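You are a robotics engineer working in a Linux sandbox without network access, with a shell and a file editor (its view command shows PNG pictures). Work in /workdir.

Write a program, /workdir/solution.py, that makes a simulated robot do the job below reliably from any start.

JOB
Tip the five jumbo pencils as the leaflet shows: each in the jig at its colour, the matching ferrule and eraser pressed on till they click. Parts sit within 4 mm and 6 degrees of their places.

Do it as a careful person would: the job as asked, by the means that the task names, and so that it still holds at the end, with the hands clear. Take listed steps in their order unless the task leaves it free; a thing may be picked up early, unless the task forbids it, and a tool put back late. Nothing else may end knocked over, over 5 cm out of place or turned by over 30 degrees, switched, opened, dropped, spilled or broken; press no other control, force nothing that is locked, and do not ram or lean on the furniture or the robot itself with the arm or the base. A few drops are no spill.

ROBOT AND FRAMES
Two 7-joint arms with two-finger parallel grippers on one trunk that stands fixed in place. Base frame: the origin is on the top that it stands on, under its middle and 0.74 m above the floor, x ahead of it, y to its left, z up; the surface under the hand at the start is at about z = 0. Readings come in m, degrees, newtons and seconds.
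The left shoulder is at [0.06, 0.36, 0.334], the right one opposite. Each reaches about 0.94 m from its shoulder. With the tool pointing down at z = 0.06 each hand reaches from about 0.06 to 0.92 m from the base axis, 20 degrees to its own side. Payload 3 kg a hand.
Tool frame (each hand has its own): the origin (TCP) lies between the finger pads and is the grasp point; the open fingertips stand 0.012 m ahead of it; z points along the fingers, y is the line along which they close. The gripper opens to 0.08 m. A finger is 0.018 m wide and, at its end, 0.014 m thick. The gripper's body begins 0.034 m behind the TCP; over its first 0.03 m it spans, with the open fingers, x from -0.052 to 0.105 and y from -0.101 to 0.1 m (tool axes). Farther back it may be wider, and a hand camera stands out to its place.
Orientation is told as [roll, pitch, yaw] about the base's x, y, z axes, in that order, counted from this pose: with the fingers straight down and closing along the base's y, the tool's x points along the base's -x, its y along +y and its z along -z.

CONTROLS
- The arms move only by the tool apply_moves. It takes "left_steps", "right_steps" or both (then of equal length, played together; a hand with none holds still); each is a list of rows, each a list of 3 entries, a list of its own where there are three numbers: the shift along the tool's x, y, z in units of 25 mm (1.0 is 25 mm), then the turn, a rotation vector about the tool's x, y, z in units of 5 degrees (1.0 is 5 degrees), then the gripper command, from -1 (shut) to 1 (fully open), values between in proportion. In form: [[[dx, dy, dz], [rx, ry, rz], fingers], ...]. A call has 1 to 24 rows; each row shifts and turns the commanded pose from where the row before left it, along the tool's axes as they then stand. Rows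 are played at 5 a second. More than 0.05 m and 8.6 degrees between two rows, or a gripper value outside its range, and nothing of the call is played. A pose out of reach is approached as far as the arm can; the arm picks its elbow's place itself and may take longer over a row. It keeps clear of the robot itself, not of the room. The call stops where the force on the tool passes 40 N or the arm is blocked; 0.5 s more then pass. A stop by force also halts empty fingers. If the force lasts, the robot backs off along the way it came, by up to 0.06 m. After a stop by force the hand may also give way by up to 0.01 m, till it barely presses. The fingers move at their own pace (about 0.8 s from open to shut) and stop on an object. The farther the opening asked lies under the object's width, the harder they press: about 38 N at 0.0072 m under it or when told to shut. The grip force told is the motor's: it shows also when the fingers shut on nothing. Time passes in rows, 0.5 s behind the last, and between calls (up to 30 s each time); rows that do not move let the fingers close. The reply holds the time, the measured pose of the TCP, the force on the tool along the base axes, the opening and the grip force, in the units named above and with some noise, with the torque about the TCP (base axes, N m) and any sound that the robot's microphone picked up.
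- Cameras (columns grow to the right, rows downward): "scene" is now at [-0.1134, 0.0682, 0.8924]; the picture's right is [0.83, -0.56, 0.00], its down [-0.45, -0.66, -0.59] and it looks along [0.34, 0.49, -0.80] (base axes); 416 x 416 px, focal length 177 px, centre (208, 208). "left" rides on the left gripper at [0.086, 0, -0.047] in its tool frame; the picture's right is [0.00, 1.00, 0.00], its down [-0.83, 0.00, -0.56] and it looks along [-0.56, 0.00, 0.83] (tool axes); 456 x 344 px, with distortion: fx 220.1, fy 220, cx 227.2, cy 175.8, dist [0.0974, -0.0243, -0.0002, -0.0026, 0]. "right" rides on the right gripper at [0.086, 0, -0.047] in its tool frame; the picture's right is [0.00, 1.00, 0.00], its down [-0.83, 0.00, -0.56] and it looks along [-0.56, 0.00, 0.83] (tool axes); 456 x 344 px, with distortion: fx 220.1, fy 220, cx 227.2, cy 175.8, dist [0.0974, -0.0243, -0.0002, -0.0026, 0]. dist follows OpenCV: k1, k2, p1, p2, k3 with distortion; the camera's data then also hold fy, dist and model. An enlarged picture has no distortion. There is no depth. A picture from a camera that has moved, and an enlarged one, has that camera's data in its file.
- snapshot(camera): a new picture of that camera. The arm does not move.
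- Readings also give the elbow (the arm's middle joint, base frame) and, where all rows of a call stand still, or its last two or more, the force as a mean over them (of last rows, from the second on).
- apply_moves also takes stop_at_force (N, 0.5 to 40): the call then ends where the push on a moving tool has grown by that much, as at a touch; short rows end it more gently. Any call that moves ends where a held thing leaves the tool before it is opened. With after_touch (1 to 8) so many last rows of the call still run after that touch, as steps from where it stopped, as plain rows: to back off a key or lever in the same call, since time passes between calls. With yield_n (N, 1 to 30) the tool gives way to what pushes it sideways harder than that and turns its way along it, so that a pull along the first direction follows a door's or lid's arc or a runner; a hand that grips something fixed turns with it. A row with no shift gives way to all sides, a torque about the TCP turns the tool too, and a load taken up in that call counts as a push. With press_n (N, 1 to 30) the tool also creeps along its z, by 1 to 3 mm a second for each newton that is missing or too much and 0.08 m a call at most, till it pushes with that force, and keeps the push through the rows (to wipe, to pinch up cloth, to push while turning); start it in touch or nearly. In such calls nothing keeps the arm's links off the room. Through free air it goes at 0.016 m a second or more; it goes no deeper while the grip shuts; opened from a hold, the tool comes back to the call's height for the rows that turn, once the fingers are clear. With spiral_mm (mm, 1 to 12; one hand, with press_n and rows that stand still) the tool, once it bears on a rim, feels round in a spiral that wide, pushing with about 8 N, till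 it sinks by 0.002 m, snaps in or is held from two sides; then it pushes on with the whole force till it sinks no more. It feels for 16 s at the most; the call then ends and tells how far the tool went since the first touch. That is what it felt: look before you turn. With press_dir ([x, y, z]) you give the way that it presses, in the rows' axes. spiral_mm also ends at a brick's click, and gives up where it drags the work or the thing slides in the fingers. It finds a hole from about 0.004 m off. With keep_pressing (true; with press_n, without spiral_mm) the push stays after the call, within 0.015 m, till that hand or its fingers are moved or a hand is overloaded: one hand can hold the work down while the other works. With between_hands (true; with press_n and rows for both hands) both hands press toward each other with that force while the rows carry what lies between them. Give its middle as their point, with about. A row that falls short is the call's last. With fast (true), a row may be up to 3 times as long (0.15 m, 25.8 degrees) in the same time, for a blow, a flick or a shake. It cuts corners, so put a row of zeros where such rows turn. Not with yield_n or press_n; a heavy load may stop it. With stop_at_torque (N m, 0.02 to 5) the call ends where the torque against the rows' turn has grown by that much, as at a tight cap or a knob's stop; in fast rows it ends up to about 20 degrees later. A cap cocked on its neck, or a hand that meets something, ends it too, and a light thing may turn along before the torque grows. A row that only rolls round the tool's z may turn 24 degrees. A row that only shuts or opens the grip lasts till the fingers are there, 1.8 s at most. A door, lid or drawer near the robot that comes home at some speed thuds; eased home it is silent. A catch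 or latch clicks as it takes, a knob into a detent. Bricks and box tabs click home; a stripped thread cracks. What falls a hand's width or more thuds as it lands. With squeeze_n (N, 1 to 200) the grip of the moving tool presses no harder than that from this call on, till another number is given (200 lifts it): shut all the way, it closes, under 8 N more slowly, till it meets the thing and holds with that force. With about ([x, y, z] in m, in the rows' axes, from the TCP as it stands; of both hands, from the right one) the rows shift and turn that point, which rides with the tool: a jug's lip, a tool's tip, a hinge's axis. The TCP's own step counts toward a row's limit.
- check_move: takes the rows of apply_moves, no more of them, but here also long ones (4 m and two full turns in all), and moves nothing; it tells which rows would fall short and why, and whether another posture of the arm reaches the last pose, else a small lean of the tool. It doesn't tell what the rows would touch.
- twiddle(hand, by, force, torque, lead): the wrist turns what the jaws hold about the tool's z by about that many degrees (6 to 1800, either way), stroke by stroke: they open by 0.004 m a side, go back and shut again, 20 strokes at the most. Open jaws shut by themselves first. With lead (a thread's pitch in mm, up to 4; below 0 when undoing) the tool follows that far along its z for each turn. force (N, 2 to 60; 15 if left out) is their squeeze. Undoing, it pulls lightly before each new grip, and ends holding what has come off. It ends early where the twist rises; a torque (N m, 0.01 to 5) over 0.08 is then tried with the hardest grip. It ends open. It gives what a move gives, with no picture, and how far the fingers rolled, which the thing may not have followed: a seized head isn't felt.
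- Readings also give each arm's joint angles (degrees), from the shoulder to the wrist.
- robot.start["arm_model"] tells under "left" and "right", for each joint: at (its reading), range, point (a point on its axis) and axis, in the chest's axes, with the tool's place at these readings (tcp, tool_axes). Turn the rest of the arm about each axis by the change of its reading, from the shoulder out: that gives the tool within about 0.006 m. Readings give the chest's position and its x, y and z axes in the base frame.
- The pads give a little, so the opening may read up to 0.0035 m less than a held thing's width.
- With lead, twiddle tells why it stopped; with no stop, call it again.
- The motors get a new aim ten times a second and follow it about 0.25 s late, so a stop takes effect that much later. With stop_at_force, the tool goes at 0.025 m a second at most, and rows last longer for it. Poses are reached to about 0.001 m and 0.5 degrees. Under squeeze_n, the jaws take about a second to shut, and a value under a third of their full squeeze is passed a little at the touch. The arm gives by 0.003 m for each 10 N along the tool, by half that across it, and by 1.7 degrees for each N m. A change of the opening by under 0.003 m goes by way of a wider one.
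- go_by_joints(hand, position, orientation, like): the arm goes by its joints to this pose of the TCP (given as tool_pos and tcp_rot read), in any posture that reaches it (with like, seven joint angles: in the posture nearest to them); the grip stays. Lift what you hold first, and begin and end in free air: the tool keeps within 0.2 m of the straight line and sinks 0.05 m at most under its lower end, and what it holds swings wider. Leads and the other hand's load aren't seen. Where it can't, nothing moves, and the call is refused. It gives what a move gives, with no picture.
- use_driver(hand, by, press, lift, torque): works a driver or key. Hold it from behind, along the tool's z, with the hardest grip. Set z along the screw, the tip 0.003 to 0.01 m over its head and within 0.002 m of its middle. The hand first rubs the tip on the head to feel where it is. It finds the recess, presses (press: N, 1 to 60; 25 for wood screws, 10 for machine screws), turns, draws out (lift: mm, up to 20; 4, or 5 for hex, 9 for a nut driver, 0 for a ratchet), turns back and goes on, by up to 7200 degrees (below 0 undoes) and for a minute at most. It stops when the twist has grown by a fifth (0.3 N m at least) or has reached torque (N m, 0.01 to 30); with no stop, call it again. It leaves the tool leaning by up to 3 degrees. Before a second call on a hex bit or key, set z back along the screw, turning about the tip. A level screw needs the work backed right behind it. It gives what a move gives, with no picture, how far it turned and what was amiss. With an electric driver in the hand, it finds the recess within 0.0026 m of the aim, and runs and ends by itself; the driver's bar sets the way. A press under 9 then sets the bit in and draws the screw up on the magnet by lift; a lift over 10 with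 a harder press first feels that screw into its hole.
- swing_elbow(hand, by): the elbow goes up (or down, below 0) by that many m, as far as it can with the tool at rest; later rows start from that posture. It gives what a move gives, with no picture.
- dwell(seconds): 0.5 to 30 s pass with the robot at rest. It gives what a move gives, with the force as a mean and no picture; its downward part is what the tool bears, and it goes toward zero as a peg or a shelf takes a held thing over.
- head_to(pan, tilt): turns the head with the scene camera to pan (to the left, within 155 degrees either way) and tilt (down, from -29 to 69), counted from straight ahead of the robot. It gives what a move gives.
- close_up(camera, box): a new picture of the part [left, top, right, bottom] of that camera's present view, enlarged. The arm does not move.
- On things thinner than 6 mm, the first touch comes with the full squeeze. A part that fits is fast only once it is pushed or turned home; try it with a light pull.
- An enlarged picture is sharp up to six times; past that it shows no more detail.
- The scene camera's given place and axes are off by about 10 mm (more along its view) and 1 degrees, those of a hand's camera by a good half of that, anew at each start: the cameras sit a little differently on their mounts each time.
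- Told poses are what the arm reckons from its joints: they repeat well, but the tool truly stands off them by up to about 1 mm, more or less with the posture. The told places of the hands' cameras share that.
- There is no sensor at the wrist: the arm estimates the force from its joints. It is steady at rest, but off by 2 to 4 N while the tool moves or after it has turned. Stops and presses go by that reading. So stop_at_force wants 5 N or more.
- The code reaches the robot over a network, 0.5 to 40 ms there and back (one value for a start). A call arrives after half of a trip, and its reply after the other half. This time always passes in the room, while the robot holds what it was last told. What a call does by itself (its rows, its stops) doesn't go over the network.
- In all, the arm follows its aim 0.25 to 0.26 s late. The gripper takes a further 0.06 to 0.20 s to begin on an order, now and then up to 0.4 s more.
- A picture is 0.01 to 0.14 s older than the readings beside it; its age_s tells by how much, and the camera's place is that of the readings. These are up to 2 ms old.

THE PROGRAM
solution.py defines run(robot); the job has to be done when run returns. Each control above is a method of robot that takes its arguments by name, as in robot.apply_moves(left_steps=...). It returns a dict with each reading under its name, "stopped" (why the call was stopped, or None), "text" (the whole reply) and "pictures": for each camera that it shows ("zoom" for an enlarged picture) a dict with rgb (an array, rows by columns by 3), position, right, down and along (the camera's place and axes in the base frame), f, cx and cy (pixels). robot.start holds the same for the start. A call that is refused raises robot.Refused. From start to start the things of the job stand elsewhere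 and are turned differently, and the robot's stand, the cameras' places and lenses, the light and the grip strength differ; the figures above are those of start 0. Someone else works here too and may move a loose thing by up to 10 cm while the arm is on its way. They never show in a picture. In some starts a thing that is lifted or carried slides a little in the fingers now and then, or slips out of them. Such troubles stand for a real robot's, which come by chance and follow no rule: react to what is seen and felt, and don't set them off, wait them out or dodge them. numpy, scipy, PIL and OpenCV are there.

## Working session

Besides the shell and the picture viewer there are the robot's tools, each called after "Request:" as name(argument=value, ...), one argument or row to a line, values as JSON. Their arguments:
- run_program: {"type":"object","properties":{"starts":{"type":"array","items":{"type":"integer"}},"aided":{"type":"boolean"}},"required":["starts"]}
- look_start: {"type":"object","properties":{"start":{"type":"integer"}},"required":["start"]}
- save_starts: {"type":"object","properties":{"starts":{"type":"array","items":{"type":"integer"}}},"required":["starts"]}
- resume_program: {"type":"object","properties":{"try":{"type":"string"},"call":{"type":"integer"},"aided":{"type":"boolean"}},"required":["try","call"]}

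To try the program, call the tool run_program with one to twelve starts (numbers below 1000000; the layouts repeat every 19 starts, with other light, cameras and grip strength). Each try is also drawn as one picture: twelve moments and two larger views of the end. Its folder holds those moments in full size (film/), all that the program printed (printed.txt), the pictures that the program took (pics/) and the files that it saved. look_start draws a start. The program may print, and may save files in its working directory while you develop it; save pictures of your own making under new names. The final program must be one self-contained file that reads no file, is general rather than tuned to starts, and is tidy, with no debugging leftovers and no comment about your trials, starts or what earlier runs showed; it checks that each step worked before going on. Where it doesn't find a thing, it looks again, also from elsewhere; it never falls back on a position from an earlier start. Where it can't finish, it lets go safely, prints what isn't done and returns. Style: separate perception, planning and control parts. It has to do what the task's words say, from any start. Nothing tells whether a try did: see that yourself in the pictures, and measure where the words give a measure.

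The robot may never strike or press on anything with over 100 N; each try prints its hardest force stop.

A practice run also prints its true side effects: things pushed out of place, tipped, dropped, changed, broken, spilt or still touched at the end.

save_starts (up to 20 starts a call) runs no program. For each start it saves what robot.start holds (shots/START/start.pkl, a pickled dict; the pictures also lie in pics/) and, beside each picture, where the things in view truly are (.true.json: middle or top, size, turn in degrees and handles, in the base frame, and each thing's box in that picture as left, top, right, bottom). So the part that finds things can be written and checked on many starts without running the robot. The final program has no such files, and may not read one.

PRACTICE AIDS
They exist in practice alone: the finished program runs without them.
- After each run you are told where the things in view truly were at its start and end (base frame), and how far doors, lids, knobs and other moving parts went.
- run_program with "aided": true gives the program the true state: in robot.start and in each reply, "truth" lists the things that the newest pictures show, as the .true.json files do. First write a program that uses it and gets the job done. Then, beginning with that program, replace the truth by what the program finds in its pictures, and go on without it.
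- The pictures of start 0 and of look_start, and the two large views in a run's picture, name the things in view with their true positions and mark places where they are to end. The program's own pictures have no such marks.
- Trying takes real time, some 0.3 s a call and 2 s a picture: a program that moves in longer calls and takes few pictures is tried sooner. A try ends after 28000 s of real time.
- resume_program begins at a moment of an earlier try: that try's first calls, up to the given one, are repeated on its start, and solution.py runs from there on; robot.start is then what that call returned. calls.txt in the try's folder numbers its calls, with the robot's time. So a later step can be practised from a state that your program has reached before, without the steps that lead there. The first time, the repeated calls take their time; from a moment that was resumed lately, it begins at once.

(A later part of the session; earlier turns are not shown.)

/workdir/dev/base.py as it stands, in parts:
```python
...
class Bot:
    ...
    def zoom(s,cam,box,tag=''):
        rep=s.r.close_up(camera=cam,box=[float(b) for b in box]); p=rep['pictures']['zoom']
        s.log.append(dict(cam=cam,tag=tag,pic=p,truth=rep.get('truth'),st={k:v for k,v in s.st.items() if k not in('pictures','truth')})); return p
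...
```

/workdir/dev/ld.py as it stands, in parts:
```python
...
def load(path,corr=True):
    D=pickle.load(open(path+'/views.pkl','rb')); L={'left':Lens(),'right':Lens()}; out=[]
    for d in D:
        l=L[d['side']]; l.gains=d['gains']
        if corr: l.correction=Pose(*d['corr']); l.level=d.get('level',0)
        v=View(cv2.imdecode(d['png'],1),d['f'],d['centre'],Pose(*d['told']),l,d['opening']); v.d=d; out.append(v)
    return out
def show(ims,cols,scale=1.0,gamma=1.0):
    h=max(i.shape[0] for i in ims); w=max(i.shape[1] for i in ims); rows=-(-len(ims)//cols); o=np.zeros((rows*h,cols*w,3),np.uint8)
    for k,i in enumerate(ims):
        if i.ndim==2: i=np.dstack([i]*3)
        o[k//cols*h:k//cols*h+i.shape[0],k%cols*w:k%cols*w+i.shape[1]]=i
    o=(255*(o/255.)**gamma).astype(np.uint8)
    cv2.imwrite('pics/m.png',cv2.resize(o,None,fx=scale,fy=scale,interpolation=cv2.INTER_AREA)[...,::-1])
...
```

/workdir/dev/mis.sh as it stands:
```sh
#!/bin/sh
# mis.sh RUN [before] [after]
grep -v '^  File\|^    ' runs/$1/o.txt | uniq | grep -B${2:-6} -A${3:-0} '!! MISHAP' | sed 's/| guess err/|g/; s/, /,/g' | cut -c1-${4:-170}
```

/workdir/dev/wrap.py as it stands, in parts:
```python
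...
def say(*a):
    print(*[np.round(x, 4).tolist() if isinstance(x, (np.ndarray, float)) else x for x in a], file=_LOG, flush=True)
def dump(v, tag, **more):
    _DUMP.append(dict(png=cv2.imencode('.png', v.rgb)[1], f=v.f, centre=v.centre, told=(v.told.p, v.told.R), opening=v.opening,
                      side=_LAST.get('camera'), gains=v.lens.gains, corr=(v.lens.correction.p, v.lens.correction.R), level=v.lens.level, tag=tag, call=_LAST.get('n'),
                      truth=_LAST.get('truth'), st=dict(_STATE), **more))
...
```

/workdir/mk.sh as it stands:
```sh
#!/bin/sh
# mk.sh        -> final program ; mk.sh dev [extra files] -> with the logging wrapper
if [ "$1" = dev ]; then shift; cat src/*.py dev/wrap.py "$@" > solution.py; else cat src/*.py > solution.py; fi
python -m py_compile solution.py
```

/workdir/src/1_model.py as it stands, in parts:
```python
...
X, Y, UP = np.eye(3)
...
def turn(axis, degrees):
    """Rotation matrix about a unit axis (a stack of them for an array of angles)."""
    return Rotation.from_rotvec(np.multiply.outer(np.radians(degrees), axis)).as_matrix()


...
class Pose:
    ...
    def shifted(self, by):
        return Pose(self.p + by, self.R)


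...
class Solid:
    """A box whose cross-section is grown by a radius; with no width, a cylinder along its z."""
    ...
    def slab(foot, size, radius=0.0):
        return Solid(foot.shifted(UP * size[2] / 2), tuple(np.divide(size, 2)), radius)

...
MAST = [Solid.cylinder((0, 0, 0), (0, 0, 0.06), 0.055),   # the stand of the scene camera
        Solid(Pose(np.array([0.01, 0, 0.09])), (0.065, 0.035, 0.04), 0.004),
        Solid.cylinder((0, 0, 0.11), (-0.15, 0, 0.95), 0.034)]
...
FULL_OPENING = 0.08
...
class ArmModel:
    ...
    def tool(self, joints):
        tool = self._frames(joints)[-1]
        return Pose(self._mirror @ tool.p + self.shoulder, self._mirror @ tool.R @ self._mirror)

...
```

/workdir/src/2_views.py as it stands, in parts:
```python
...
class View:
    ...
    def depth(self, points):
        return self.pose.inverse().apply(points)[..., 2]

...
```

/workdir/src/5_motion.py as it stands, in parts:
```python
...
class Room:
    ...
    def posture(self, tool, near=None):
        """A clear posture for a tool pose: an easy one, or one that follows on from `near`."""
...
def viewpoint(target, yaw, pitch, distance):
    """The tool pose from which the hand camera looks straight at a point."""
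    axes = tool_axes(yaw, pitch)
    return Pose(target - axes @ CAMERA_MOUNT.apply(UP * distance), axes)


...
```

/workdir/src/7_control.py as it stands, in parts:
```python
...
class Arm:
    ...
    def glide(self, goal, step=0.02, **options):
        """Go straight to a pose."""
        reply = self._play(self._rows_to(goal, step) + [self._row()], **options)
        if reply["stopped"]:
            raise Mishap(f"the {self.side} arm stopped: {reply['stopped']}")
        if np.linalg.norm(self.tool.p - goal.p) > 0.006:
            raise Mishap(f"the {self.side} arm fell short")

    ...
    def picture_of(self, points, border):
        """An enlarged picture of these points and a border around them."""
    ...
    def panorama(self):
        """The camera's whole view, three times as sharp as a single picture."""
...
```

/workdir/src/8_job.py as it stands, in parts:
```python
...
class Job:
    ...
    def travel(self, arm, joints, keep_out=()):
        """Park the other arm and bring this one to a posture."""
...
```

```bash
cd /workdir && ls runs | tail -30 && ls shots | tr '\n' ' ' && cat dev/lay.py && python -c "
import pickle,numpy as np
L=pickle.load(open('dev/layouts.pkl','rb'))
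print(type(L), list(L)[:3] if isinstance(L,dict) else len(L))
for s in (0,1,5,13,15):
    T=L[s]; T=T if isinstance(T,list) else T['things']
    print('layout',s)
    for t in T:
        if t.get('tilt',0)>20 or 'board' in t['name'] : print('  ',t)
"
```

```text
007_start15
007_start16
007_start17
007_start18
008_start1
009_start1
010_start13
011_start1
012_start0
012_start1
013_start19
013_start20
014_start19
014_start20
014_start21
014_start22
014_start23
014_start24
014_start26
014_start27
014_start32
014_start34
015_start22
015_start23
016_start38
016_start39
016_start40
016_start42
016_start46
016_start51
0 1 10 11 12 13 14 15 16 17 18 2 3 4 5 6 7 8 9 import pickle,glob,numpy as np,cv2,json
from PIL import Image
def projd(p,X):
    d=np.asarray(X)-p['position']; z=d@p['along']; x=(d@p['right'])/z; y=(d@p['down'])/z
    if 'dist' in p:
        k1,k2,p1,p2,_=p['dist']; r=x*x+y*y; r=np.minimum(r,2.2); s=1+k1*r+k2*r*r
        x,y=x*s+2*p1*x*y+p2*(r+2*x*x),y*s+p1*(r+2*y*y)+2*p2*x*y
    return np.stack([p['cx']+p['f']*x,p['cy']+p.get('fy',p['f'])*y],-1)
if __name__=='__main__':
  L={};ims=[]
  for s in range(19):
    log=pickle.load(open(glob.glob(f'runs/00[67]_start{s}/log.pkl')[0],'rb'))
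    T={}
    for l in log:
        tr=l['truth']; tr=tr['things'] if isinstance(tr,dict) else tr
        for t in tr: T[(t['name'],tuple(t['centre']))]={k:v for k,v in t.items() if k!='box'}
    for t in json.load(open(f'shots/{s}/pics/000_scene.true.json'))['things']: T[(t['name'],tuple(t['centre']))]={k:v for k,v in t.items() if k!='box'}
    L[s]=list(T.values())
    names=[t['name'] for t in L[s]]
    print(s,names.count('ferrule'),names.count('eraser plug'),[(t['name'],t['centre'],t['tilt']) for t in L[s] if t['tilt']], log[0]['pic']['f'],log[3]['pic']['f'])
    X,Y=np.meshgrid(np.arange(0.70,0.05,-0.0025),np.arange(0.8,-0.7,-0.0025),indexing='ij')
    P=np.stack([X,Y,0*X],-1); out=np.zeros(X.shape+(3,),np.uint8); best=np.full(X.shape,9.)
    for l in log:
        p=l['pic']
        if l['cam']=='scene' or 'dist' not in p: continue
        uv=projd(p,P).astype(np.float32); im=cv2.remap(p['rgb'],uv[...,0],uv[...,1],1)
        d=abs(Y-p['position'][1]); m=d<best; out[m]=im[m]; best[m]=d[m]
    for t in L[s]:
        if t['name'] in('ferrule','eraser plug'):
            cv2.circle(out,(int((0.8-t['centre'][1])/0.0025),int((0.7-t['centre'][0])/0.0025)),9,(255,0,0) if t['tilt'] else (255,255,255) if t['name']=='ferrule' else (0,255,255),1)
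    cv2.putText(out,str(s),(2,15),0,0.6,(255,255,0))
    ims.append(out)
  ims+=[out*0]*2
  pickle.dump(L,open('dev/layouts.pkl','wb'))
  print({t['name']:t['size'] for s in L for t in L[s]})
  Image.fromarray(np.vstack([np.hstack(ims[i*3:i*3+3]) for i in range(7)])).save('pics/m.png')
<class 'dict'> [0, 1, 2]
layout 0
   {'name': 'tip board', 'centre': [0.305, 0.245, 0.006], 'size': [0.09, 0.216, 0.012], 'yaw': -90.0, 'tilt': 0, 'foot_top_z': [0.0, 0.012]}
   {'name': 'cutter board', 'centre': [0.27, 0.05, 0.012], 'size': [0.11, 0.05, 0.024], 'yaw': -90.0, 'tilt': 0, 'foot_top_z': [0.0, 0.024]}
   {'name': 'ferrule', 'centre': [0.328, 0.175, 0.007], 'size': [0.014, 0.014, 0.018], 'yaw': 179.0, 'tilt': 90, 'foot_top_z': [-0.003, 0.016]}
layout 1
   {'name': 'eraser plug', 'centre': [0.309, -0.138, 0.005], 'size': [0.011, 0.011, 0.021], 'yaw': 176.0, 'tilt': 90, 'foot_top_z': [-0.001, 0.012]}
   {'name': 'tip board', 'centre': [0.305, -0.205, 0.006], 'size': [0.09, 0.216, 0.012], 'yaw': -90.0, 'tilt': 0, 'foot_top_z': [0.0, 0.012]}
   {'name': 'cutter board', 'centre': [0.27, -0.4, 0.012], 'size': [0.11, 0.05, 0.024], 'yaw': -90.0, 'tilt': 0, 'foot_top_z': [0.0, 0.024]}
layout 5
   {'name': 'ferrule', 'centre': [0.26, -0.221, 0.007], 'size': [0.014, 0.014, 0.018], 'yaw': 9.0, 'tilt': 90, 'foot_top_z': [-0.003, 0.016]}
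   {'name': 'tip board', 'centre': [0.298, -0.291, 0.006], 'size': [0.09, 0.216, 0.012], 'yaw': -71.0, 'tilt': 0, 'foot_top_z': [0.0, 0.012]}
   {'name': 'cutter board', 'centre': [0.27, -0.45, 0.012], 'size': [0.11, 0.05, 0.024], 'yaw': -90.0, 'tilt': 0, 'foot_top_z': [0.0, 0.024]}
layout 13
   {'name': 'ferrule', 'centre': [0.321, -0.139, 0.007], 'size': [0.014, 0.014, 0.018], 'yaw': 23.0, 'tilt': 90, 'foot_top_z': [-0.002, 0.015]}
   {'name': 'cutter board', 'centre': [0.27, -0.4, 0.012], 'size': [0.11, 0.05, 0.024], 'yaw': -90.0, 'tilt': 0, 'foot_top_z': [0.0, 0.024]}
   {'name': 'tip board', 'centre': [0.305, -0.205, 0.006], 'size': [0.09, 0.216, 0.012], 'yaw': -90.0, 'tilt': 0, 'foot_top_z': [0.0, 0.012]}
layout 15
   {'name': 'ferrule', 'centre': [0.252, -0.143, 0.007], 'size': [0.014, 0.014, 0.018], 'yaw': 6.0, 'tilt': 90, 'foot_top_z': [-0.002, 0.015]}
   {'name': 'tip board', 'centre': [0.255, -0.205, 0.006], 'size': [0.09, 0.216, 0.012], 'yaw': -90.0, 'tilt': 0, 'foot_top_z': [0.0, 0.012]}
```

```bash
cd /workdir && sh dev/mis.sh 016_start38 22 12 190 | head -60
```

```text
  fit v40 n1 green pencil HELD match 0.87 moved [0.1,-0.0,0.1] err [0.6,1.1,-1.8] tilt 0.1/0 |g [0.4,1.1,-1.8] tilt 0.1/0
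   #383 ap l 408.1 [0.3069,0.4691,0.1618] [0.0,25.7,-20.4] q [-1,-18,-16,164,-24,57,-19] F [-0.9,-0.6,-1.0] 0.0114   
   #384 ap l 413.2 [0.3079,0.4689,0.1266] [-0.1,25.8,-20.4] q [-1,-11,-17,165,-24,50,-17] F [2.2,-0.5,3.8] 0.0114 {'stop_at_force': 7}  
   #385 ap l 414.7 [0.3078,0.4688,0.1257] [0.4,25.7,-20.2] q [-1,-11,-16,165,-25,49,-17] F [2.3,-0.7,0.7] 0.0264   
   #386 ap l 416.7 [0.3076,0.4688,0.1561] [0.4,25.6,-20.2] q [-1,-17,-16,164,-24,56,-18] F [-0.2,0.6,-0.6] 0.0264 {'stop_at_force': 20}  
  fit v41 n1 green pencil  match 0.90 moved [1.1,-0.3,0.4] err [0.7,0.9,-1.3] tilt 0.3/0 |g [-0.5,0.9,-1.5] tilt 0.1/0
   #388 ap l 418.9 [0.3077,0.4703,0.3126] [-0.3,26.0,-20.1] q [-1,-36,-12,153,-19,86,-24] F [0.0,-0.1,-0.5] 0.0264   
PLAN blue pencil left cost 1.6 place None cpu 1.7
> pick blue pencil left cpu 114
   #389 go l 422.3 [0.2536,0.5758,0.3013] [-6.5,21.9,66.5] q [-34,-34,-20,152,2,79,18] F [5.6,0.0,-0.4] 0.0264 {'dq': 0.2}  
   #390 go l 424.1 [0.1269,0.688,0.3144] [-0.1,38.2,160.2] q [-66,-32,-29,152,22,71,61] F [9.9,-0.4,-1.0] 0.0264 {'dq': 0.5}  
   #391 ap l 424.9 [0.127,0.688,0.3144] [-0.2,38.1,160.0] q [-66,-32,-29,152,22,72,61] F [9.5,-0.4,-1.2] 0.0264   
  fit v42 n1 blue pencil  match 0.35 moved [0.3,-0.3,0.3] err [-0.0,-0.4,-0.7] tilt 0.6/0 |g [-0.4,-0.2,-0.7] tilt 0.6/0
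   #394 ap l 427.3 [0.1261,0.686,0.1613] [-0.2,38.1,160.0] q [-57,-10,-36,158,37,53,38] F [9.4,-0.7,-0.2] 0.0264   
  fit v43 n1 blue pencil  match 0.45 moved [0.4,0.0,0.3] err [0.5,-0.3,-0.7] tilt 0.7/0 |g [-0.0,-0.4,-0.7] tilt 0.6/0
  fit v43 n2 blue pencil  match 0.39 moved [0.1,0.1,0.3] err [0.4,-0.2,-0.9] tilt 0.8/0 |g [-0.0,-0.4,-0.7] tilt 0.6/0
   #396 ap l 428.3 [0.1275,0.6867,0.1508] [0.4,37.9,160.3] q [-56,-8,-37,158,40,52,36] F [9.9,-0.4,-0.5] 0.0264   
   #397 ap l 430.5 [0.1278,0.6869,0.1318] [-0.2,38.1,159.5] q [-55,-3,-37,157,44,51,31] F [-0.5,-0.5,-0.3] 0.0264 {'stop_at_force': 9}  
   #398 ap l 432.0 [0.1278,0.6869,0.1318] [-0.2,38.1,159.5] q [-55,-3,-37,157,44,51,31] F [-0.7,-0.4,0.1] 0.0122   
   #399 ap l 433.9 [0.1274,0.6863,0.1616] [-0.2,38.1,159.5] q [-57,-10,-37,158,37,53,38] F [0.8,-1.1,0.6] 0.0122 {'stop_at_force': 20}  
   #400 ap l 436.1 [0.1279,0.6874,0.3146] [-0.1,37.8,160.3] q [-65,-32,-29,152,22,71,62] F [-0.1,-0.3,-0.2] 0.0112   
  fit v44 n1 blue pencil HELD match 0.00 moved [-0.3,0.6,-0.2] err [-0.7,-0.5,-1.4] tilt 0.2/1 |g [-0.4,-1.0,-1.4] tilt 0.2/1
!! MISHAP in pick the blue pencil has shifted in the fingers
> recover cpu 114
> set_down left cpu 114
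   #402 go l 439.1 [0.1816,0.5516,0.3152] [-0.1,37.6,30.1] q [-31,-34,-16,152,-15,99,-8] F [-6.9,1.9,0.0] 0.0112 {'dq': 0.1}  
   #403 ap l 439.8 [0.1816,0.5519,0.3149] [-0.2,37.6,30.0] q [-31,-34,-16,152,-15,99,-8] F [-6.5,2.3,0.5] 0.0112   
  fit v45 n1 blue pencil HELD match 0.83 moved [-0.3,0.4,-0.2] err [-0.8,1.1,-1.0] tilt 0.6/1 |g [-0.6,0.7,-1.0] tilt 0.1/1
   #406 ap l 442.6 [0.1812,0.5512,0.1311] [0.4,38.1,29.9] q [-30,-9,-20,163,-17,63,-6] F [-5.7,0.9,0.4] 0.0112   
   #407 ap l 444.1 [0.1813,0.5517,0.1239] [0.4,38.2,29.9] q [-29,-7,-21,163,-17,62,-6] F [-0.2,0.5,0.9] 0.0112 {'stop_at_force': 7}  
   #408 ap l 445.8 [0.1814,0.5517,0.1239] [0.4,38.2,30.0] q [-29,-7,-21,163,-17,62,-6] F [-0.4,0.3,0.5] 0.0262   
   #409 ap l 447.8 [0.1814,0.5516,0.1545] [0.4,38.2,30.0] q [-30,-14,-20,162,-17,68,-6] F [-0.8,0.0,-1.7] 0.0262 {'stop_at_force': 20}  
  fit v46 n1 blue pencil  match 0.93 moved [0.5,1.7,0.6] err [-0.1,2.5,-1.0] tilt 1.1/0 |g [-0.8,0.2,-0.8] tilt 0.3/0
   #411 ap l 450.1 [0.1814,0.552,0.3149] [-0.2,37.7,30.1] q [-30,-34,-16,151,-15,99,-8] F [0.2,0.4,-0.9] 0.0262   
> survey cpu 115
--
  fit v101 n2 purple ferrule  match 0.91 moved [-0.3,0.2,0.4] err [-0.7,0.1,-1.6] tilt 88.8/90 |g [-0.7,-0.1,-1.1] tilt 89.2/90
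   #711 ap r 742.5 [0.3285,0.1839,0.0361] [0.3,35.2,88.8] q [44,61,34,76,-38,89,-2] F [-1.2,2.2,0.1] 0.0256   
   #712 ap r 744.6 [0.328,0.1834,0.016] [-0.1,34.8,88.6] q [44,62,33,76,-39,87,-2] F [0.0,0.1,-2.7] 0.0256 {'stop_at_force': 9}  
   #713 ap r 746.1 [0.328,0.1834,0.0159] [-0.1,34.8,88.6] q [44,62,33,76,-39,87,-2] F [-0.1,-0.3,-3.0] 0.0125   
   #714 ap r 748.0 [0.3276,0.1833,0.0461] [-0.1,34.8,88.6] q [44,59,34,78,-38,89,-2] F [1.0,-1.5,1.8] 0.0125 {'stop_at_force': 20}  
   #715 ap r 750.3 [0.3298,0.184,0.2098] [0.2,34.9,87.8] q [41,46,39,76,-32,103,-5] F [-0.6,1.4,2.4] 0.0125   
  fit v102 n1 purple ferrule HELD match 0.97 moved [0.4,0.1,0.1] err [-0.4,-0.3,-1.9] tilt 89.0/90 |g [-0.7,-0.4,-2.0] tilt 88.9/90
> mount right cpu 185
   #717 go r 752.6 [0.2448,0.291,0.1942] [31.3,-15.5,116.5] q [43,45,32,81,10,74,-56] F [-0.1,-1.2,1.4] 0.0125 {'dq': 0.8}  
   #718 go r 754.5 [0.312,0.3666,0.2106] [0.6,-54.1,129.6] q [45,44,24,86,52,44,-106] F [-0.2,-0.8,3.0] 0.0123 {'dq': 2.0}  
   #719 ap r 755.2 [0.3121,0.3666,0.2107] [-0.3,-54.2,130.3] q [45,43,24,87,52,44,-107] F [0.3,-1.7,2.6] 0.0123   
  fit v103 n1 purple pencil  match 0.87 moved [0.5,0.4,0.1] err [-1.3,0.6,-0.4] tilt 0.1/0 |g [-1.6,-0.2,0.1] tilt 0.6/0
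  fit v104 n1 purple ferrule HELD match 0.93 moved [1.7,-0.0,1.3] err [-2.6,0.1,0.5] tilt 0.4/179 |g [-2.5,0.1,2.6] tilt 0.2/179
   #723 ap r 756.4 [0.31,0.3661,0.1933] [0.6,-54.5,129.5] q [45,45,25,87,53,43,-108] F [-0.5,0.0,3.8] 0.0123   
  fit v105 n1 purple pencil  match 0.91 moved [-0.8,-0.1,1.8] err [-3.1,0.5,-0.7] tilt 0.0/0 |g [-1.3,0.6,-0.4] tilt 0.1/0
  fit v105 n2 purple pencil  match 0.90 moved [-0.3,-0.1,1.0] err [-2.1,0.6,-0.7] tilt 0.2/0 |g [-1.3,0.6,-0.4] tilt 0.1/0
  fit v106 n1 purple ferrule HELD match 0.93 moved [0.3,-0.0,-0.2] err [-2.1,0.5,-0.1] tilt 0.4/179 |g [-2.4,0.5,0.0] tilt 0.3/179
   #726 ap r 757.6 [0.31,0.3674,0.167] [-0.4,-54.6,130.3] q [45,48,26,86,53,41,-110] F [-0.5,-1.3,2.7] 0.0123   
   #727 ap r 760.0 [0.3101,0.3667,0.1553] [-0.4,-54.6,130.3] q [44,49,26,86,54,41,-111] F [-1.4,1.9,3.6] 0.0123 {'stop_at_force': 7}  
   #728 ap r 762.9 [0.3106,0.3663,0.1551] [-0.5,-54.8,130.5] q [44,49,26,86,54,41,-112] F [0.4,0.3,7.8] 0.0123 {'press_n': 8}  
   #729 ap r 765.8 [0.3106,0.3673,0.1548] [-0.9,-55.0,130.8] q [44,49,26,86,54,40,-112] F [1.0,1.0,14.4] 0.0123 {'press_n': 12}  
   #730 ap r 768.7 [0.3117,0.3677,0.1546] [-0.9,-55.0,130.8] q [44,50,26,85,54,41,-112] F [0.6,0.1,14.9] 0.0123 {'press_n': 15}  
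!! MISHAP in mount the purple ferrule did not go home
> recover cpu 185
```

```bash
cd /workdir && ls pics; ls runs | head -20; ls runs/001_start0 runs/001_start0/pics runs/002_start0/pics 2>/dev/null | head -60
```

```text
all1.png
all2.png
b.png
m.png
002_start1
003_start1
004_start0
005_start1
006_start0
006_start1
006_start2
006_start3
006_start4
006_start5
006_start6
006_start7
006_start8
006_start9
007_start10
007_start11
007_start12
007_start13
007_start14
007_start15
```

```bash
cd /workdir && ls runs/002_start1 runs/002_start1/pics runs/003_start1/pics runs/004_start0/pics | head -120 | tr '\n' ' '; cat dev/e1.py; ls start0 start0/pics; ls
```

```text
runs/002_start1: pics  runs/002_start1/pics: 000_left.json 000_left.png 000_right.json 000_right.png 000_scene.json 000_scene.png  runs/003_start1/pics: 000_left.json 000_left.png 000_right.json 000_right.png 000_scene.json 000_scene.png 001_zoom.json 001_zoom.png 002_zoom.json 002_zoom.png 003_zoom.json 003_zoom.png 004_zoom.json 004_zoom.png 005_zoom.json 005_zoom.png 006_zoom.json 006_zoom.png 007_zoom.json 007_zoom.png 008_zoom.json 008_zoom.png 009_zoom.json 009_zoom.png  runs/004_start0/pics: 000_left.json 000_left.png 000_right.json 000_right.png 000_scene.json 000_scene.png 008_scene.json 008_scene.png 009_zoom.json 009_zoom.png 010_zoom.json 010_zoom.png 011_zoom.json 011_zoom.png 012_zoom.json 012_zoom.png 013_zoom.json 013_zoom.png 014_zoom.json 014_zoom.png def run(robot):
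    b=Bot(robot)
    for h,sg in(('left',1),('right',-1)):
        p,R=b.pose(h)
        t=time.time()
        rep=b.move(h,[p[0],p[1],0.42])
        if p[0]>0.3: b.move(h,[0.35,sg*0.62,0.45],[0,0,sg*45])
        rep=b.move(h,[0.0,sg*0.70,0.45],[0,0,sg*90])
    pan=robot.start['head pan, tilt'][0]
    p=b.snap('scene')
    yc=0.35 if pan>30 else -0.03
    for x in (0.19,0.47):
        for y in (0.3,0,-0.3):
            u,v=proj(p,[x,y+yc,0])
            b.zoom('scene',[u-36,v-36,u+36,v+36])
    b.save()
start0:
pics

start0/pics:
000_left.json
000_left.png
000_right.json
000_right.png
000_scene.json
000_scene.png
__pycache__
dev
mk.sh
mont.py
pics
runs
shots
solution.py
src
start0
surv.py
```

```bash
cd /workdir && cat dev/base.py && rm -f pics/m.png && python -c "
exec(open('dev/ld.py').read())
ims=[cv2.imread(f)[...,::-1] for f in sorted(glob.glob('runs/004_start0/pics/*zoom.png'))+sorted(glob.glob('runs/005_start1/pics/*zoom.png'))[:6]]
show(ims,4,0.7)
"
```

```text
import numpy as np, pickle, time, cv2
from scipy.spatial.transform import Rotation as Rot
R0=np.diag([-1.,1.,-1.])
def rpy2R(r): return Rot.from_euler('xyz',r,degrees=True).as_matrix()@R0
def R2rpy(R): return Rot.from_matrix(R@R0).as_euler('xyz',degrees=True)
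class Bot:
    def __init__(s,robot):
        s.r=robot; s.st=dict(robot.start); s.grip={h:(1.0 if robot.start[h+'_gripper_force']<2 else -1.0) for h in('left','right')}; s.log=[]
    def up(s,rep):
        s.st.update(rep); return rep
    def pose(s,h): return np.array(s.st[h+'_tool_pos']),rpy2R(s.st[h+'_tcp_rot'])
    def rows(s,p0,Ra,p1,Rb,g,step=0.04,turn=8):
        rv=Rot.from_matrix(Ra.T@Rb).as_rotvec()
        n=max(1,int(np.ceil(np.linalg.norm(p1-p0)/step)),int(np.ceil(np.degrees(np.linalg.norm(rv))/turn)))
        out=[]
        for i in range(n):
            R=Ra@Rot.from_rotvec(rv*i/n).as_matrix()
            out.append([(R.T@(p1-p0)/n/0.025).tolist(),(np.degrees(rv)/n/5).tolist(),g])
        return out
    def move(s,h,p=None,R=None,g=None,step=0.04,turn=8,hold=0,**kw):
        p0,Ra=s.pose(h)
        if g is not None: s.grip[h]=g
        p=p0 if p is None else np.array(p,float); R=Ra if R is None else (rpy2R(R) if np.ndim(R)==1 else R)
        rows=s.rows(p0,Ra,p,R,s.grip[h],step,turn)+[[[0,0,0],[0,0,0],s.grip[h]]]*hold
        for i in range(0,len(rows),24):
            rep=s.up(s.r.apply_moves(**{h+'_steps':rows[i:i+24]},**kw))
            if rep['stopped']: print('STOP',rep['stopped']); break
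        return rep
    def zoom(s,cam,box,tag=''):
        rep=s.r.close_up(camera=cam,box=[float(b) for b in box]); p=rep['pictures']['zoom']
        s.log.append(dict(cam=cam,tag=tag,pic=p,truth=rep.get('truth'),st={k:v for k,v in s.st.items() if k not in('pictures','truth')})); return p
    def snap(s,cam,tag=''):
        rep=s.r.snapshot(camera=cam); p=rep['pictures'][cam]
        s.log.append(dict(cam=cam,tag=tag,pic=p,truth=rep.get('truth'),st={k:v for k,v in s.st.items() if k not in('pictures','truth')})); return p
    def save(s):
        pickle.dump([dict(l,pic=dict(l['pic'])) for l in s.log],open('log.pkl','wb'))
def proj(p,X):
    d=np.asarray(X)-p['position']; z=d@p['along']
    return np.stack([p['cx']+p['f']*(d@p['right'])/z,p['cy']+p['f']*(d@p['down'])/z],-1)
def zat(b,h,X,half,tag=''):
    p,R=b.pose(h)
    c=dict(position=p+R@[0.086,0,-0.047],right=R@[0,1,0],down=R@[-0.828,0,-0.561],along=R@[-0.561,0,0.828],f=220,cx=227,cy=176)
    u,v=proj(c,X); u=np.clip(u,half,456-half); v=np.clip(v,half*.755,344-half*.755); return b.zoom(h,[u-half,v-half*.754,u+half,v+half*.754],tag)
```

View /workdir/pics/m.png

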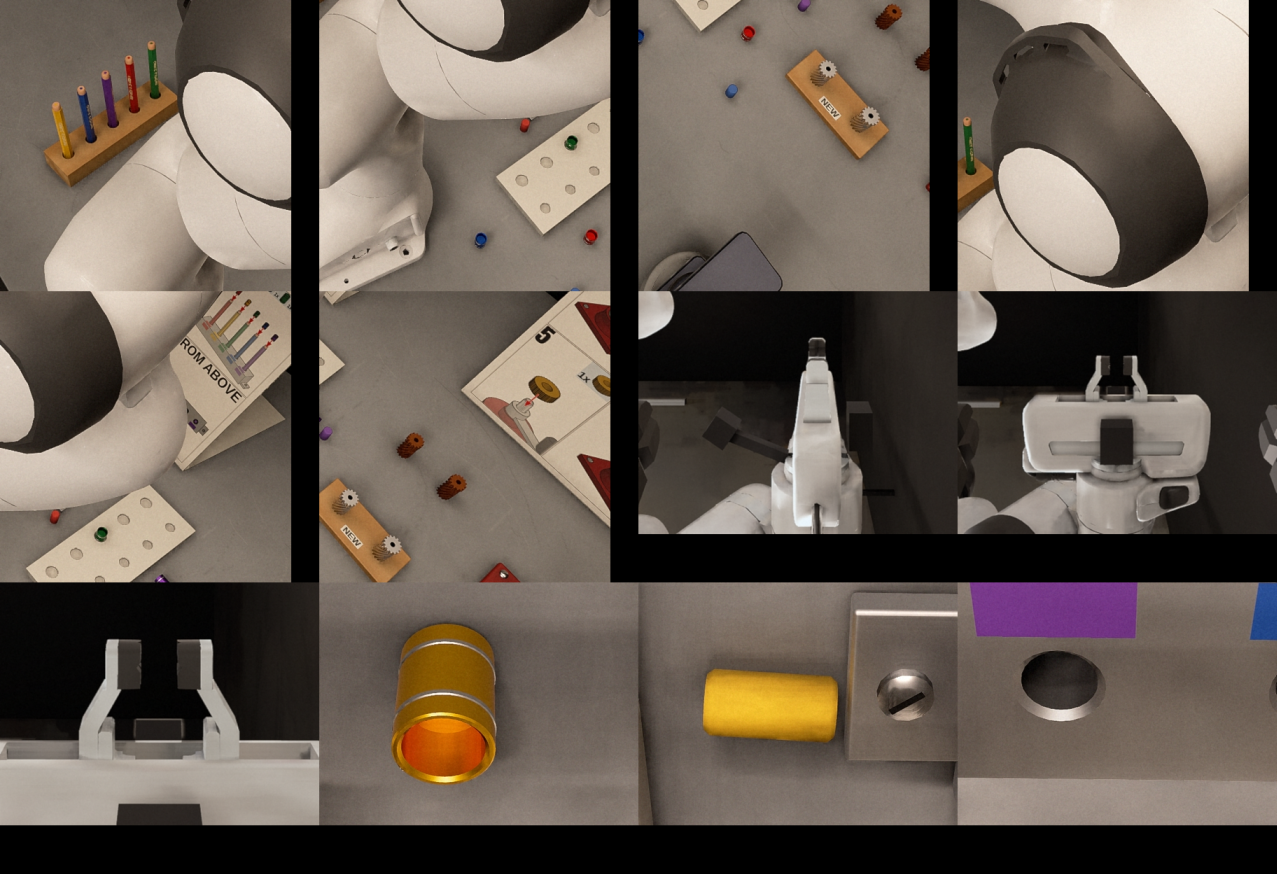

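```bash
cd /workdir && cat > dev/e7.py <<'EOF'
def _real_run(robot):
    job = Job(robot)
    for arm in job.arms:
        arm.glide(arm.tool.shifted(UP * (0.40 - arm.tool.p[2])))
        out = arm.tool.p - arm.model.shoulder
        bearing = np.clip(np.degrees(np.arctan2(out[1], out[0])), -30, 30)
        arm.glide(Pose(arm.model.shoulder + turn(UP, bearing) @ (0.37, 0, 0.07), arm.tool.R))
    zero = robot.start['head pan, tilt'][0] > 30
    target = np.array([0.328, 0.175, 0.007] if zero else [0.309, -0.138, 0.005])
    arm = job.arms[0 if zero else 1]
    arm.lens.gains = np.ones(3)
    low = [Solid.slab(Pose(X), (3, 3, 0.035))]
    room = job.planner.room(arm.side, MAST + low, FULL_OPENING)
    for yaw, pitch, d in ((90, -18, 0.19), (0, 34, 0.15), (-90, -18, 0.19)):
        if not zero and pitch < 0: continue
        q = room.posture(viewpoint(target, yaw if zero else 90, pitch, d))
        if q is None: say('none', yaw); continue
        hi = room.posture(viewpoint(target, yaw if zero else 90, pitch, d).shifted(UP*0.12), near=q)
        job.travel(arm, hi, low); top = arm.tool
        arm.glide(arm.model.tool(q), stop_at_force=10)
        dump(arm.picture_of([target], 0.01), 'end')
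        arm.glide(top)
    yc = 0.47 if zero else 0.02
    arm = job.arms[0]
    arm.lens.gains = np.ones(3)
    room = job.planner.room(arm.side, MAST + low, FULL_OPENING)
    q = room.posture(viewpoint(np.array([0.45, yc, 0.13]), 0, -15, 0.33))
    job.travel(arm, q, [Solid.slab(Pose(X), (3, 3, 0.2))])
    dump(arm.panorama(), 'leaflet')
EOF
./mk.sh dev dev/e7.py; python -c "
import pickle
L=pickle.load(open('dev/layouts.pkl','rb'))
for s in (0,1):
    print([(t['name'],t['centre']) for t in L[s] if t['name'] not in ('ferrule','eraser plug','jumbo pencil')])"
```

```text
[('crank', [0.41, -0.372, 0.016]), ('bell housing', [0.4, -0.27, 0.034]), ('rusty cutter', [0.39, 0.02, 0.021]), ('new cutter', [0.27, 0.02, 0.033]), ('tip board', [0.305, 0.245, 0.006]), ('scrap tray', [0.27, -0.365, 0.015]), ('cutter board', [0.27, 0.05, 0.012]), ('rusty cutter', [0.39, 0.08, 0.021]), ('new cutter', [0.27, 0.08, 0.033]), ('leaflet', [0.595, 0.469, 0.133]), ('leaflet', [0.609, -0.12, 0.133]), ('jumbo pencil block', [0.171, 0.692, 0.016])]
[('leaflet', [0.61, 0.077, 0.133]), ('rusty cutter', [0.39, -0.43, 0.021]), ('rusty cutter', [0.39, -0.37, 0.021]), ('tip board', [0.305, -0.205, 0.006]), ('cutter board', [0.27, -0.4, 0.012]), ('leaflet', [0.609, -0.57, 0.133]), ('jumbo pencil block', [0.338, 0.243, 0.016])]
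```

Request:
run_program(
  starts=[0,1],
  aided=true,
)

```text
start 0: the program ran to its end; ended at 29 s after 14 calls; force stops 0; side effects: none; picture: runs/017_start0/film.png
truly, at the start (base frame, m): jumbo pencil middle [0.213, 0.697, 0.077], turned -83.0 degrees; jumbo pencil middle [0.088, 0.681, 0.077], turned -58.0 degrees; jumbo pencil middle [0.255, 0.702, 0.077], turned -33.0 degrees; jumbo pencil middle [0.13, 0.686, 0.077], turned -8.0 degrees; jumbo pencil middle [0.171, 0.692, 0.077], turned 17.0 degrees; eraser plug middle [0.275, 0.323, 0.011], turned -91.0 degrees; ferrule middle [0.376, 0.428, 0.009], turned -179.0 degrees; eraser plug middle [0.427, 0.467, 0.011], turned -176.0 degrees; eraser plug middle [0.225, 0.453, 0.011], turned 116.0 degrees; leaflet middle [0.609, -0.12, 0.133], turned -90.0 degrees; rusty cutter middle [0.39, 0.02, 0.021], turned -90.0 degrees; rusty cutter middle [0.39, 0.08, 0.021], turned -90.0 degrees; jumbo pencil block middle [0.171, 0.692, 0.016], turned -83.0 degrees; new cutter middle [0.27, 0.02, 0.033], turned -90.0 degrees; cutter board middle [0.27, 0.05, 0.012], turned -90.0 degrees; bell housing middle [0.4, -0.27, 0.034], turned -90.0 degrees
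truly, at the end (base frame, m): jumbo pencil middle [0.213, 0.697, 0.077], turned -83.0 degrees; jumbo pencil middle [0.088, 0.681, 0.077], turned -58.0 degrees; jumbo pencil middle [0.255, 0.702, 0.077], turned -33.0 degrees; jumbo pencil middle [0.13, 0.686, 0.077], turned -8.0 degrees; jumbo pencil middle [0.171, 0.692, 0.077], turned 17.0 degrees; eraser plug middle [0.275, 0.323, 0.011], turned -91.0 degrees; ferrule middle [0.376, 0.428, 0.009], turned -179.0 degrees; eraser plug middle [0.427, 0.467, 0.011], turned -176.0 degrees; eraser plug middle [0.225, 0.453, 0.011], turned 116.0 degrees; ferrule middle [0.328, 0.175, 0.007], turned 179.0 degrees; eraser plug middle [0.324, 0.15, 0.011], turned -66.0 degrees; new cutter middle [0.27, 0.02, 0.033], turned -90.0 degrees; rusty cutter middle [0.39, 0.02, 0.021], turned -90.0 degrees; cutter board middle [0.27, 0.05, 0.012], turned -90.0 degrees; tip board middle [0.305, 0.245, 0.006], turned -90.0 degrees; leaflet middle [0.609, -0.12, 0.133], turned -90.0 degrees
CRASH  / 1.5))[1:-1]
                                               ~~~~~~~~~~~~~~^^^^^^^^^^^^^
  File "solution.py", line 1074, in joint_distance
    return (np.abs(a - b) * (1, 1, 1, 1, 0.6, 0.6, 0.4)).max(-1)
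                   ~~^~~
TypeError: unsupported operand type(s) for -: 'float' and 'NoneType'

start 1: the program ran to its end; ended at 31 s after 28 calls; force stops 0; side effects: none; picture: runs/017_start1/film.png
truly, at the start (base frame, m): jumbo pencil middle [0.379, 0.249, 0.077], turned -81.0 degrees; jumbo pencil middle [0.255, 0.23, 0.077], turned -56.0 degrees; jumbo pencil middle [0.421, 0.256, 0.077], turned -31.0 degrees; jumbo pencil middle [0.296, 0.236, 0.077], turned -6.0 degrees; jumbo pencil middle [0.338, 0.243, 0.077], turned 19.0 degrees; ferrule middle [0.381, -0.125, 0.009], turned -88.0 degrees; ferrule middle [0.425, -0.293, 0.009], turned -144.0 degrees; eraser plug middle [0.441, -0.241, 0.011], turned 57.0 degrees; leaflet middle [0.61, 0.077, 0.133], turned -88.0 degrees; rusty cutter middle [0.39, -0.37, 0.021], turned -90.0 degrees; rusty cutter middle [0.39, -0.43, 0.021], turned -90.0 degrees; tip board middle [0.305, -0.205, 0.006], turned -90.0 degrees; cutter board middle [0.27, -0.4, 0.012], turned -90.0 degrees; leaflet middle [0.609, -0.57, 0.133], turned -90.0 degrees; jumbo pencil block middle [0.338, 0.243, 0.016], turned -81.0 degrees
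truly, at the end (base frame, m): ferrule middle [0.425, -0.293, 0.009], turned -144.0 degrees; eraser plug middle [0.441, -0.241, 0.011], turned 57.0 degrees; jumbo pencil block middle [0.338, 0.243, 0.016], turned -81.0 degrees; tip board middle [0.305, -0.205, 0.006], turned -90.0 degrees; leaflet middle [0.61, 0.077, 0.133], turned -88.0 degrees; new cutter middle [0.27, -0.43, 0.033], turned -90.0 degrees
```

```bash
cd /workdir && python - <<'EOF'
s=open('dev/e7.py').read()
a=s.index("    for yaw, pitch, d in"); b=s.index("    yc = ")
s=s[:a]+'''    for yaw, pitch, d in ((90, -15, 0.19), (0, 34, 0.15), (-90, -15, 0.19)):
      for arm in job.arms[::-1]:
        arm.lens.gains = np.ones(3)
        room = job.planner.room(arm.side, MAST + low, FULL_OPENING)
        q = room.posture(viewpoint(target, yaw, pitch, d))
        hi = None if q is None else room.posture(viewpoint(target, yaw, pitch, d).shifted(UP*0.06), near=q)
        if hi is None: say('none', yaw); continue
        job.travel(arm, hi, [Solid.slab(Pose(X), (3, 3, 0.1)), Solid.slab(Pose(np.array([0.17,0.69,0])), (.3, .1, 0.16)),Solid.slab(Pose(np.array([0.6,0,0])), (.2, 2, 0.27))]); top = arm.tool
        arm.glide(arm.model.tool(q), stop_at_force=10)
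        dump(arm.picture_of([target], 0.01), 'end')
        arm.glide(top)
        break
'''
open('dev/e7.py','w').write(s)
EOF
./mk.sh dev dev/e7.py; rm -f pics/m.png; python -c "
exec(open('dev/ld.py').read())
V=load('runs/017_start1'); print(len(V))
show([V[-1].rgb, cv2.resize(V[0].rgb,None,fx=2,fy=2)],2,0.7)
"
```

```text
2
```

View /workdir/pics/m.png

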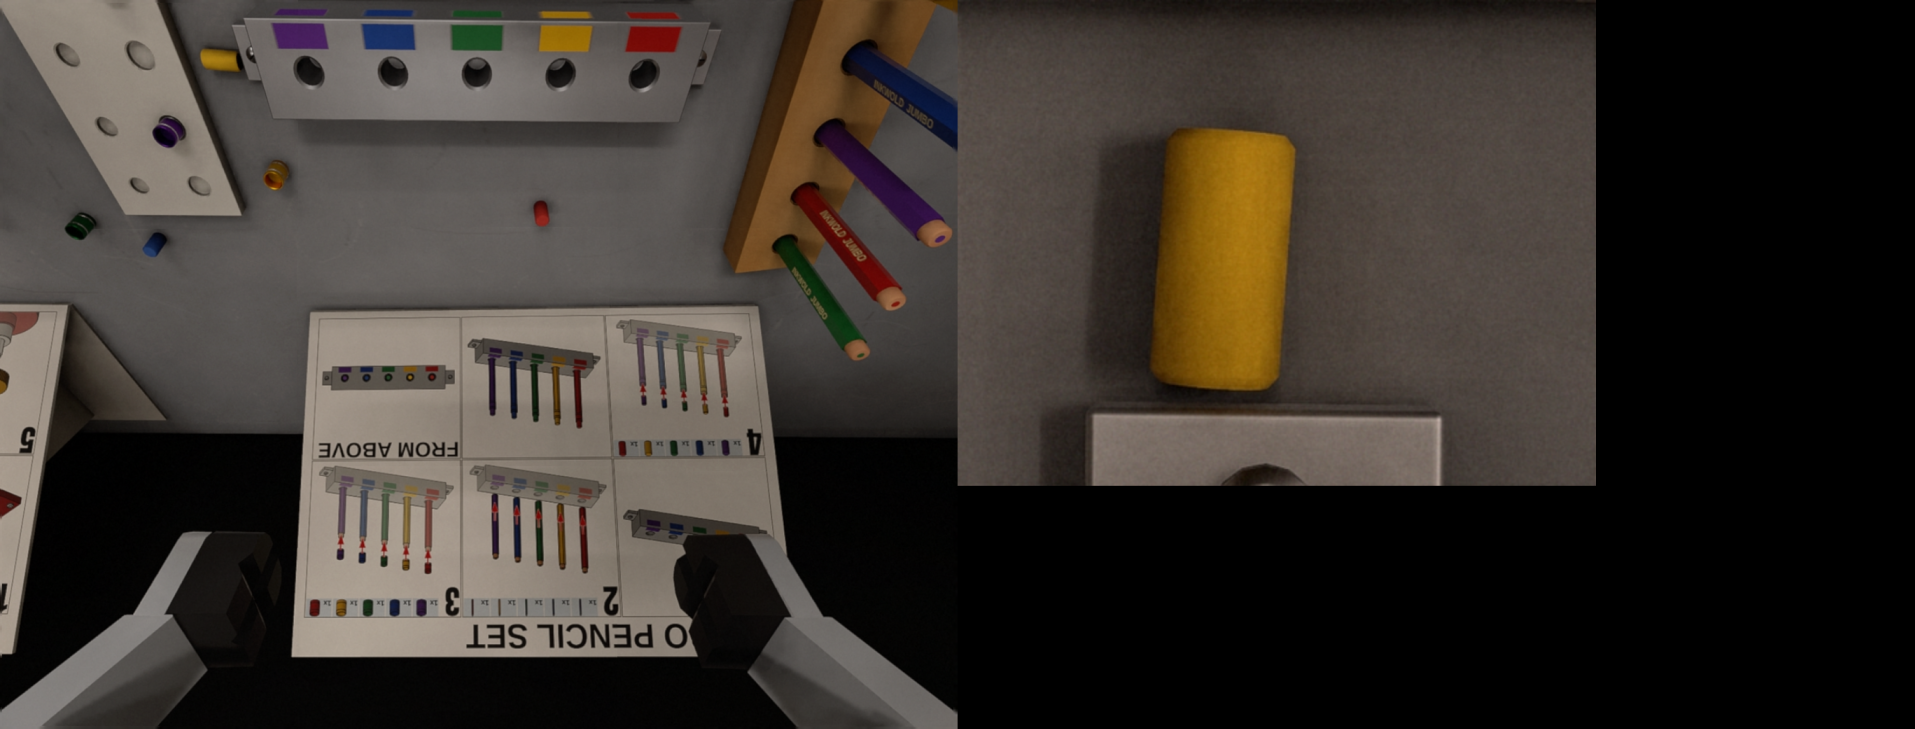

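Request:
run_program(
  starts=[0],
  aided=true,
)

```text
start 0: the program ran to its end; ended at 22 s after 12 calls; force stops 0; side effects: none; picture: runs/018_start0/film.png
truly, at the start (base frame, m): jumbo pencil middle [0.213, 0.697, 0.077], turned -83.0 degrees; jumbo pencil middle [0.088, 0.681, 0.077], turned -58.0 degrees; jumbo pencil middle [0.255, 0.702, 0.077], turned -33.0 degrees; jumbo pencil middle [0.13, 0.686, 0.077], turned -8.0 degrees; jumbo pencil middle [0.171, 0.692, 0.077], turned 17.0 degrees; eraser plug middle [0.275, 0.323, 0.011], turned -91.0 degrees; ferrule middle [0.376, 0.428, 0.009], turned -179.0 degrees; eraser plug middle [0.427, 0.467, 0.011], turned -176.0 degrees; eraser plug middle [0.225, 0.453, 0.011], turned 116.0 degrees; leaflet middle [0.609, -0.12, 0.133], turned -90.0 degrees; rusty cutter middle [0.39, 0.02, 0.021], turned -90.0 degrees; rusty cutter middle [0.39, 0.08, 0.021], turned -90.0 degrees; jumbo pencil block middle [0.171, 0.692, 0.016], turned -83.0 degrees; new cutter middle [0.27, 0.02, 0.033], turned -90.0 degrees; cutter board middle [0.27, 0.05, 0.012], turned -90.0 degrees; bell housing middle [0.4, -0.27, 0.034], turned -90.0 degrees
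truly, at the end (base frame, m): jumbo pencil middle [0.213, 0.697, 0.077], turned -83.0 degrees; jumbo pencil middle [0.088, 0.681, 0.077], turned -58.0 degrees; jumbo pencil middle [0.255, 0.702, 0.077], turned -33.0 degrees; jumbo pencil middle [0.13, 0.686, 0.077], turned -8.0 degrees; jumbo pencil middle [0.171, 0.692, 0.077], turned 17.0 degrees; ferrule middle [0.242, 0.165, 0.009], turned 61.0 degrees; eraser plug middle [0.275, 0.323, 0.011], turned -91.0 degrees; ferrule middle [0.376, 0.428, 0.009], turned -179.0 degrees; eraser plug middle [0.427, 0.467, 0.011], turned -176.0 degrees; ferrule middle [0.305, 0.267, 0.017], turned -90.0 degrees; eraser plug middle [0.225, 0.453, 0.011], turned 116.0 degrees; ferrule middle [0.131, 0.239, 0.009], turned 88.0 degrees; eraser plug middle [0.179, 0.128, 0.011], turned 52.0 degrees; ferrule middle [0.328, 0.175, 0.007], turned 179.0 degrees; eraser plug middle [0.324, 0.15, 0.011], turned -66.0 degrees; new cutter middle [0.27, 0.08, 0.033], turned -90.0 degrees
CRASH ^^^^^^^^^^^^^^^^^^^^^^^^^^^^^^
  File "solution.py", line 1490, in travel
    mover.follow(room.route(mover.joints, goal))
                 ~~~~~~~~~~^^^^^^^^^^^^^^^^^^^^
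  File "solution.py", line 1042, in route
    raise Mishap("no free way for the arm")
<run_path>.Mishap: no free way for the arm
```

```bash
cd /workdir && sed -i 's/(3, 3, 0.1))/(3, 3, 0.06))/' dev/e7.py && ./mk.sh dev dev/e7.py; rm -f pics/m.png; python -c "
exec(open('dev/ld.py').read())
V=load('runs/017_start1'); v=V[0]; print(v.f, v.depth(np.array([0.309,-0.138,0.005])))
im=v.rgb
a=cv2.resize(im[80:130,135:255],None,fx=8,fy=8,interpolation=cv2.INTER_CUBIC); b=cv2.resize(im[240:290,125:245],None,fx=8,fy=8,interpolation=cv2.INTER_CUBIC)[::-1,::-1]
show([a,b],1,1,0.8)
"
```

```text
1324.3 0.15140112324831795
```

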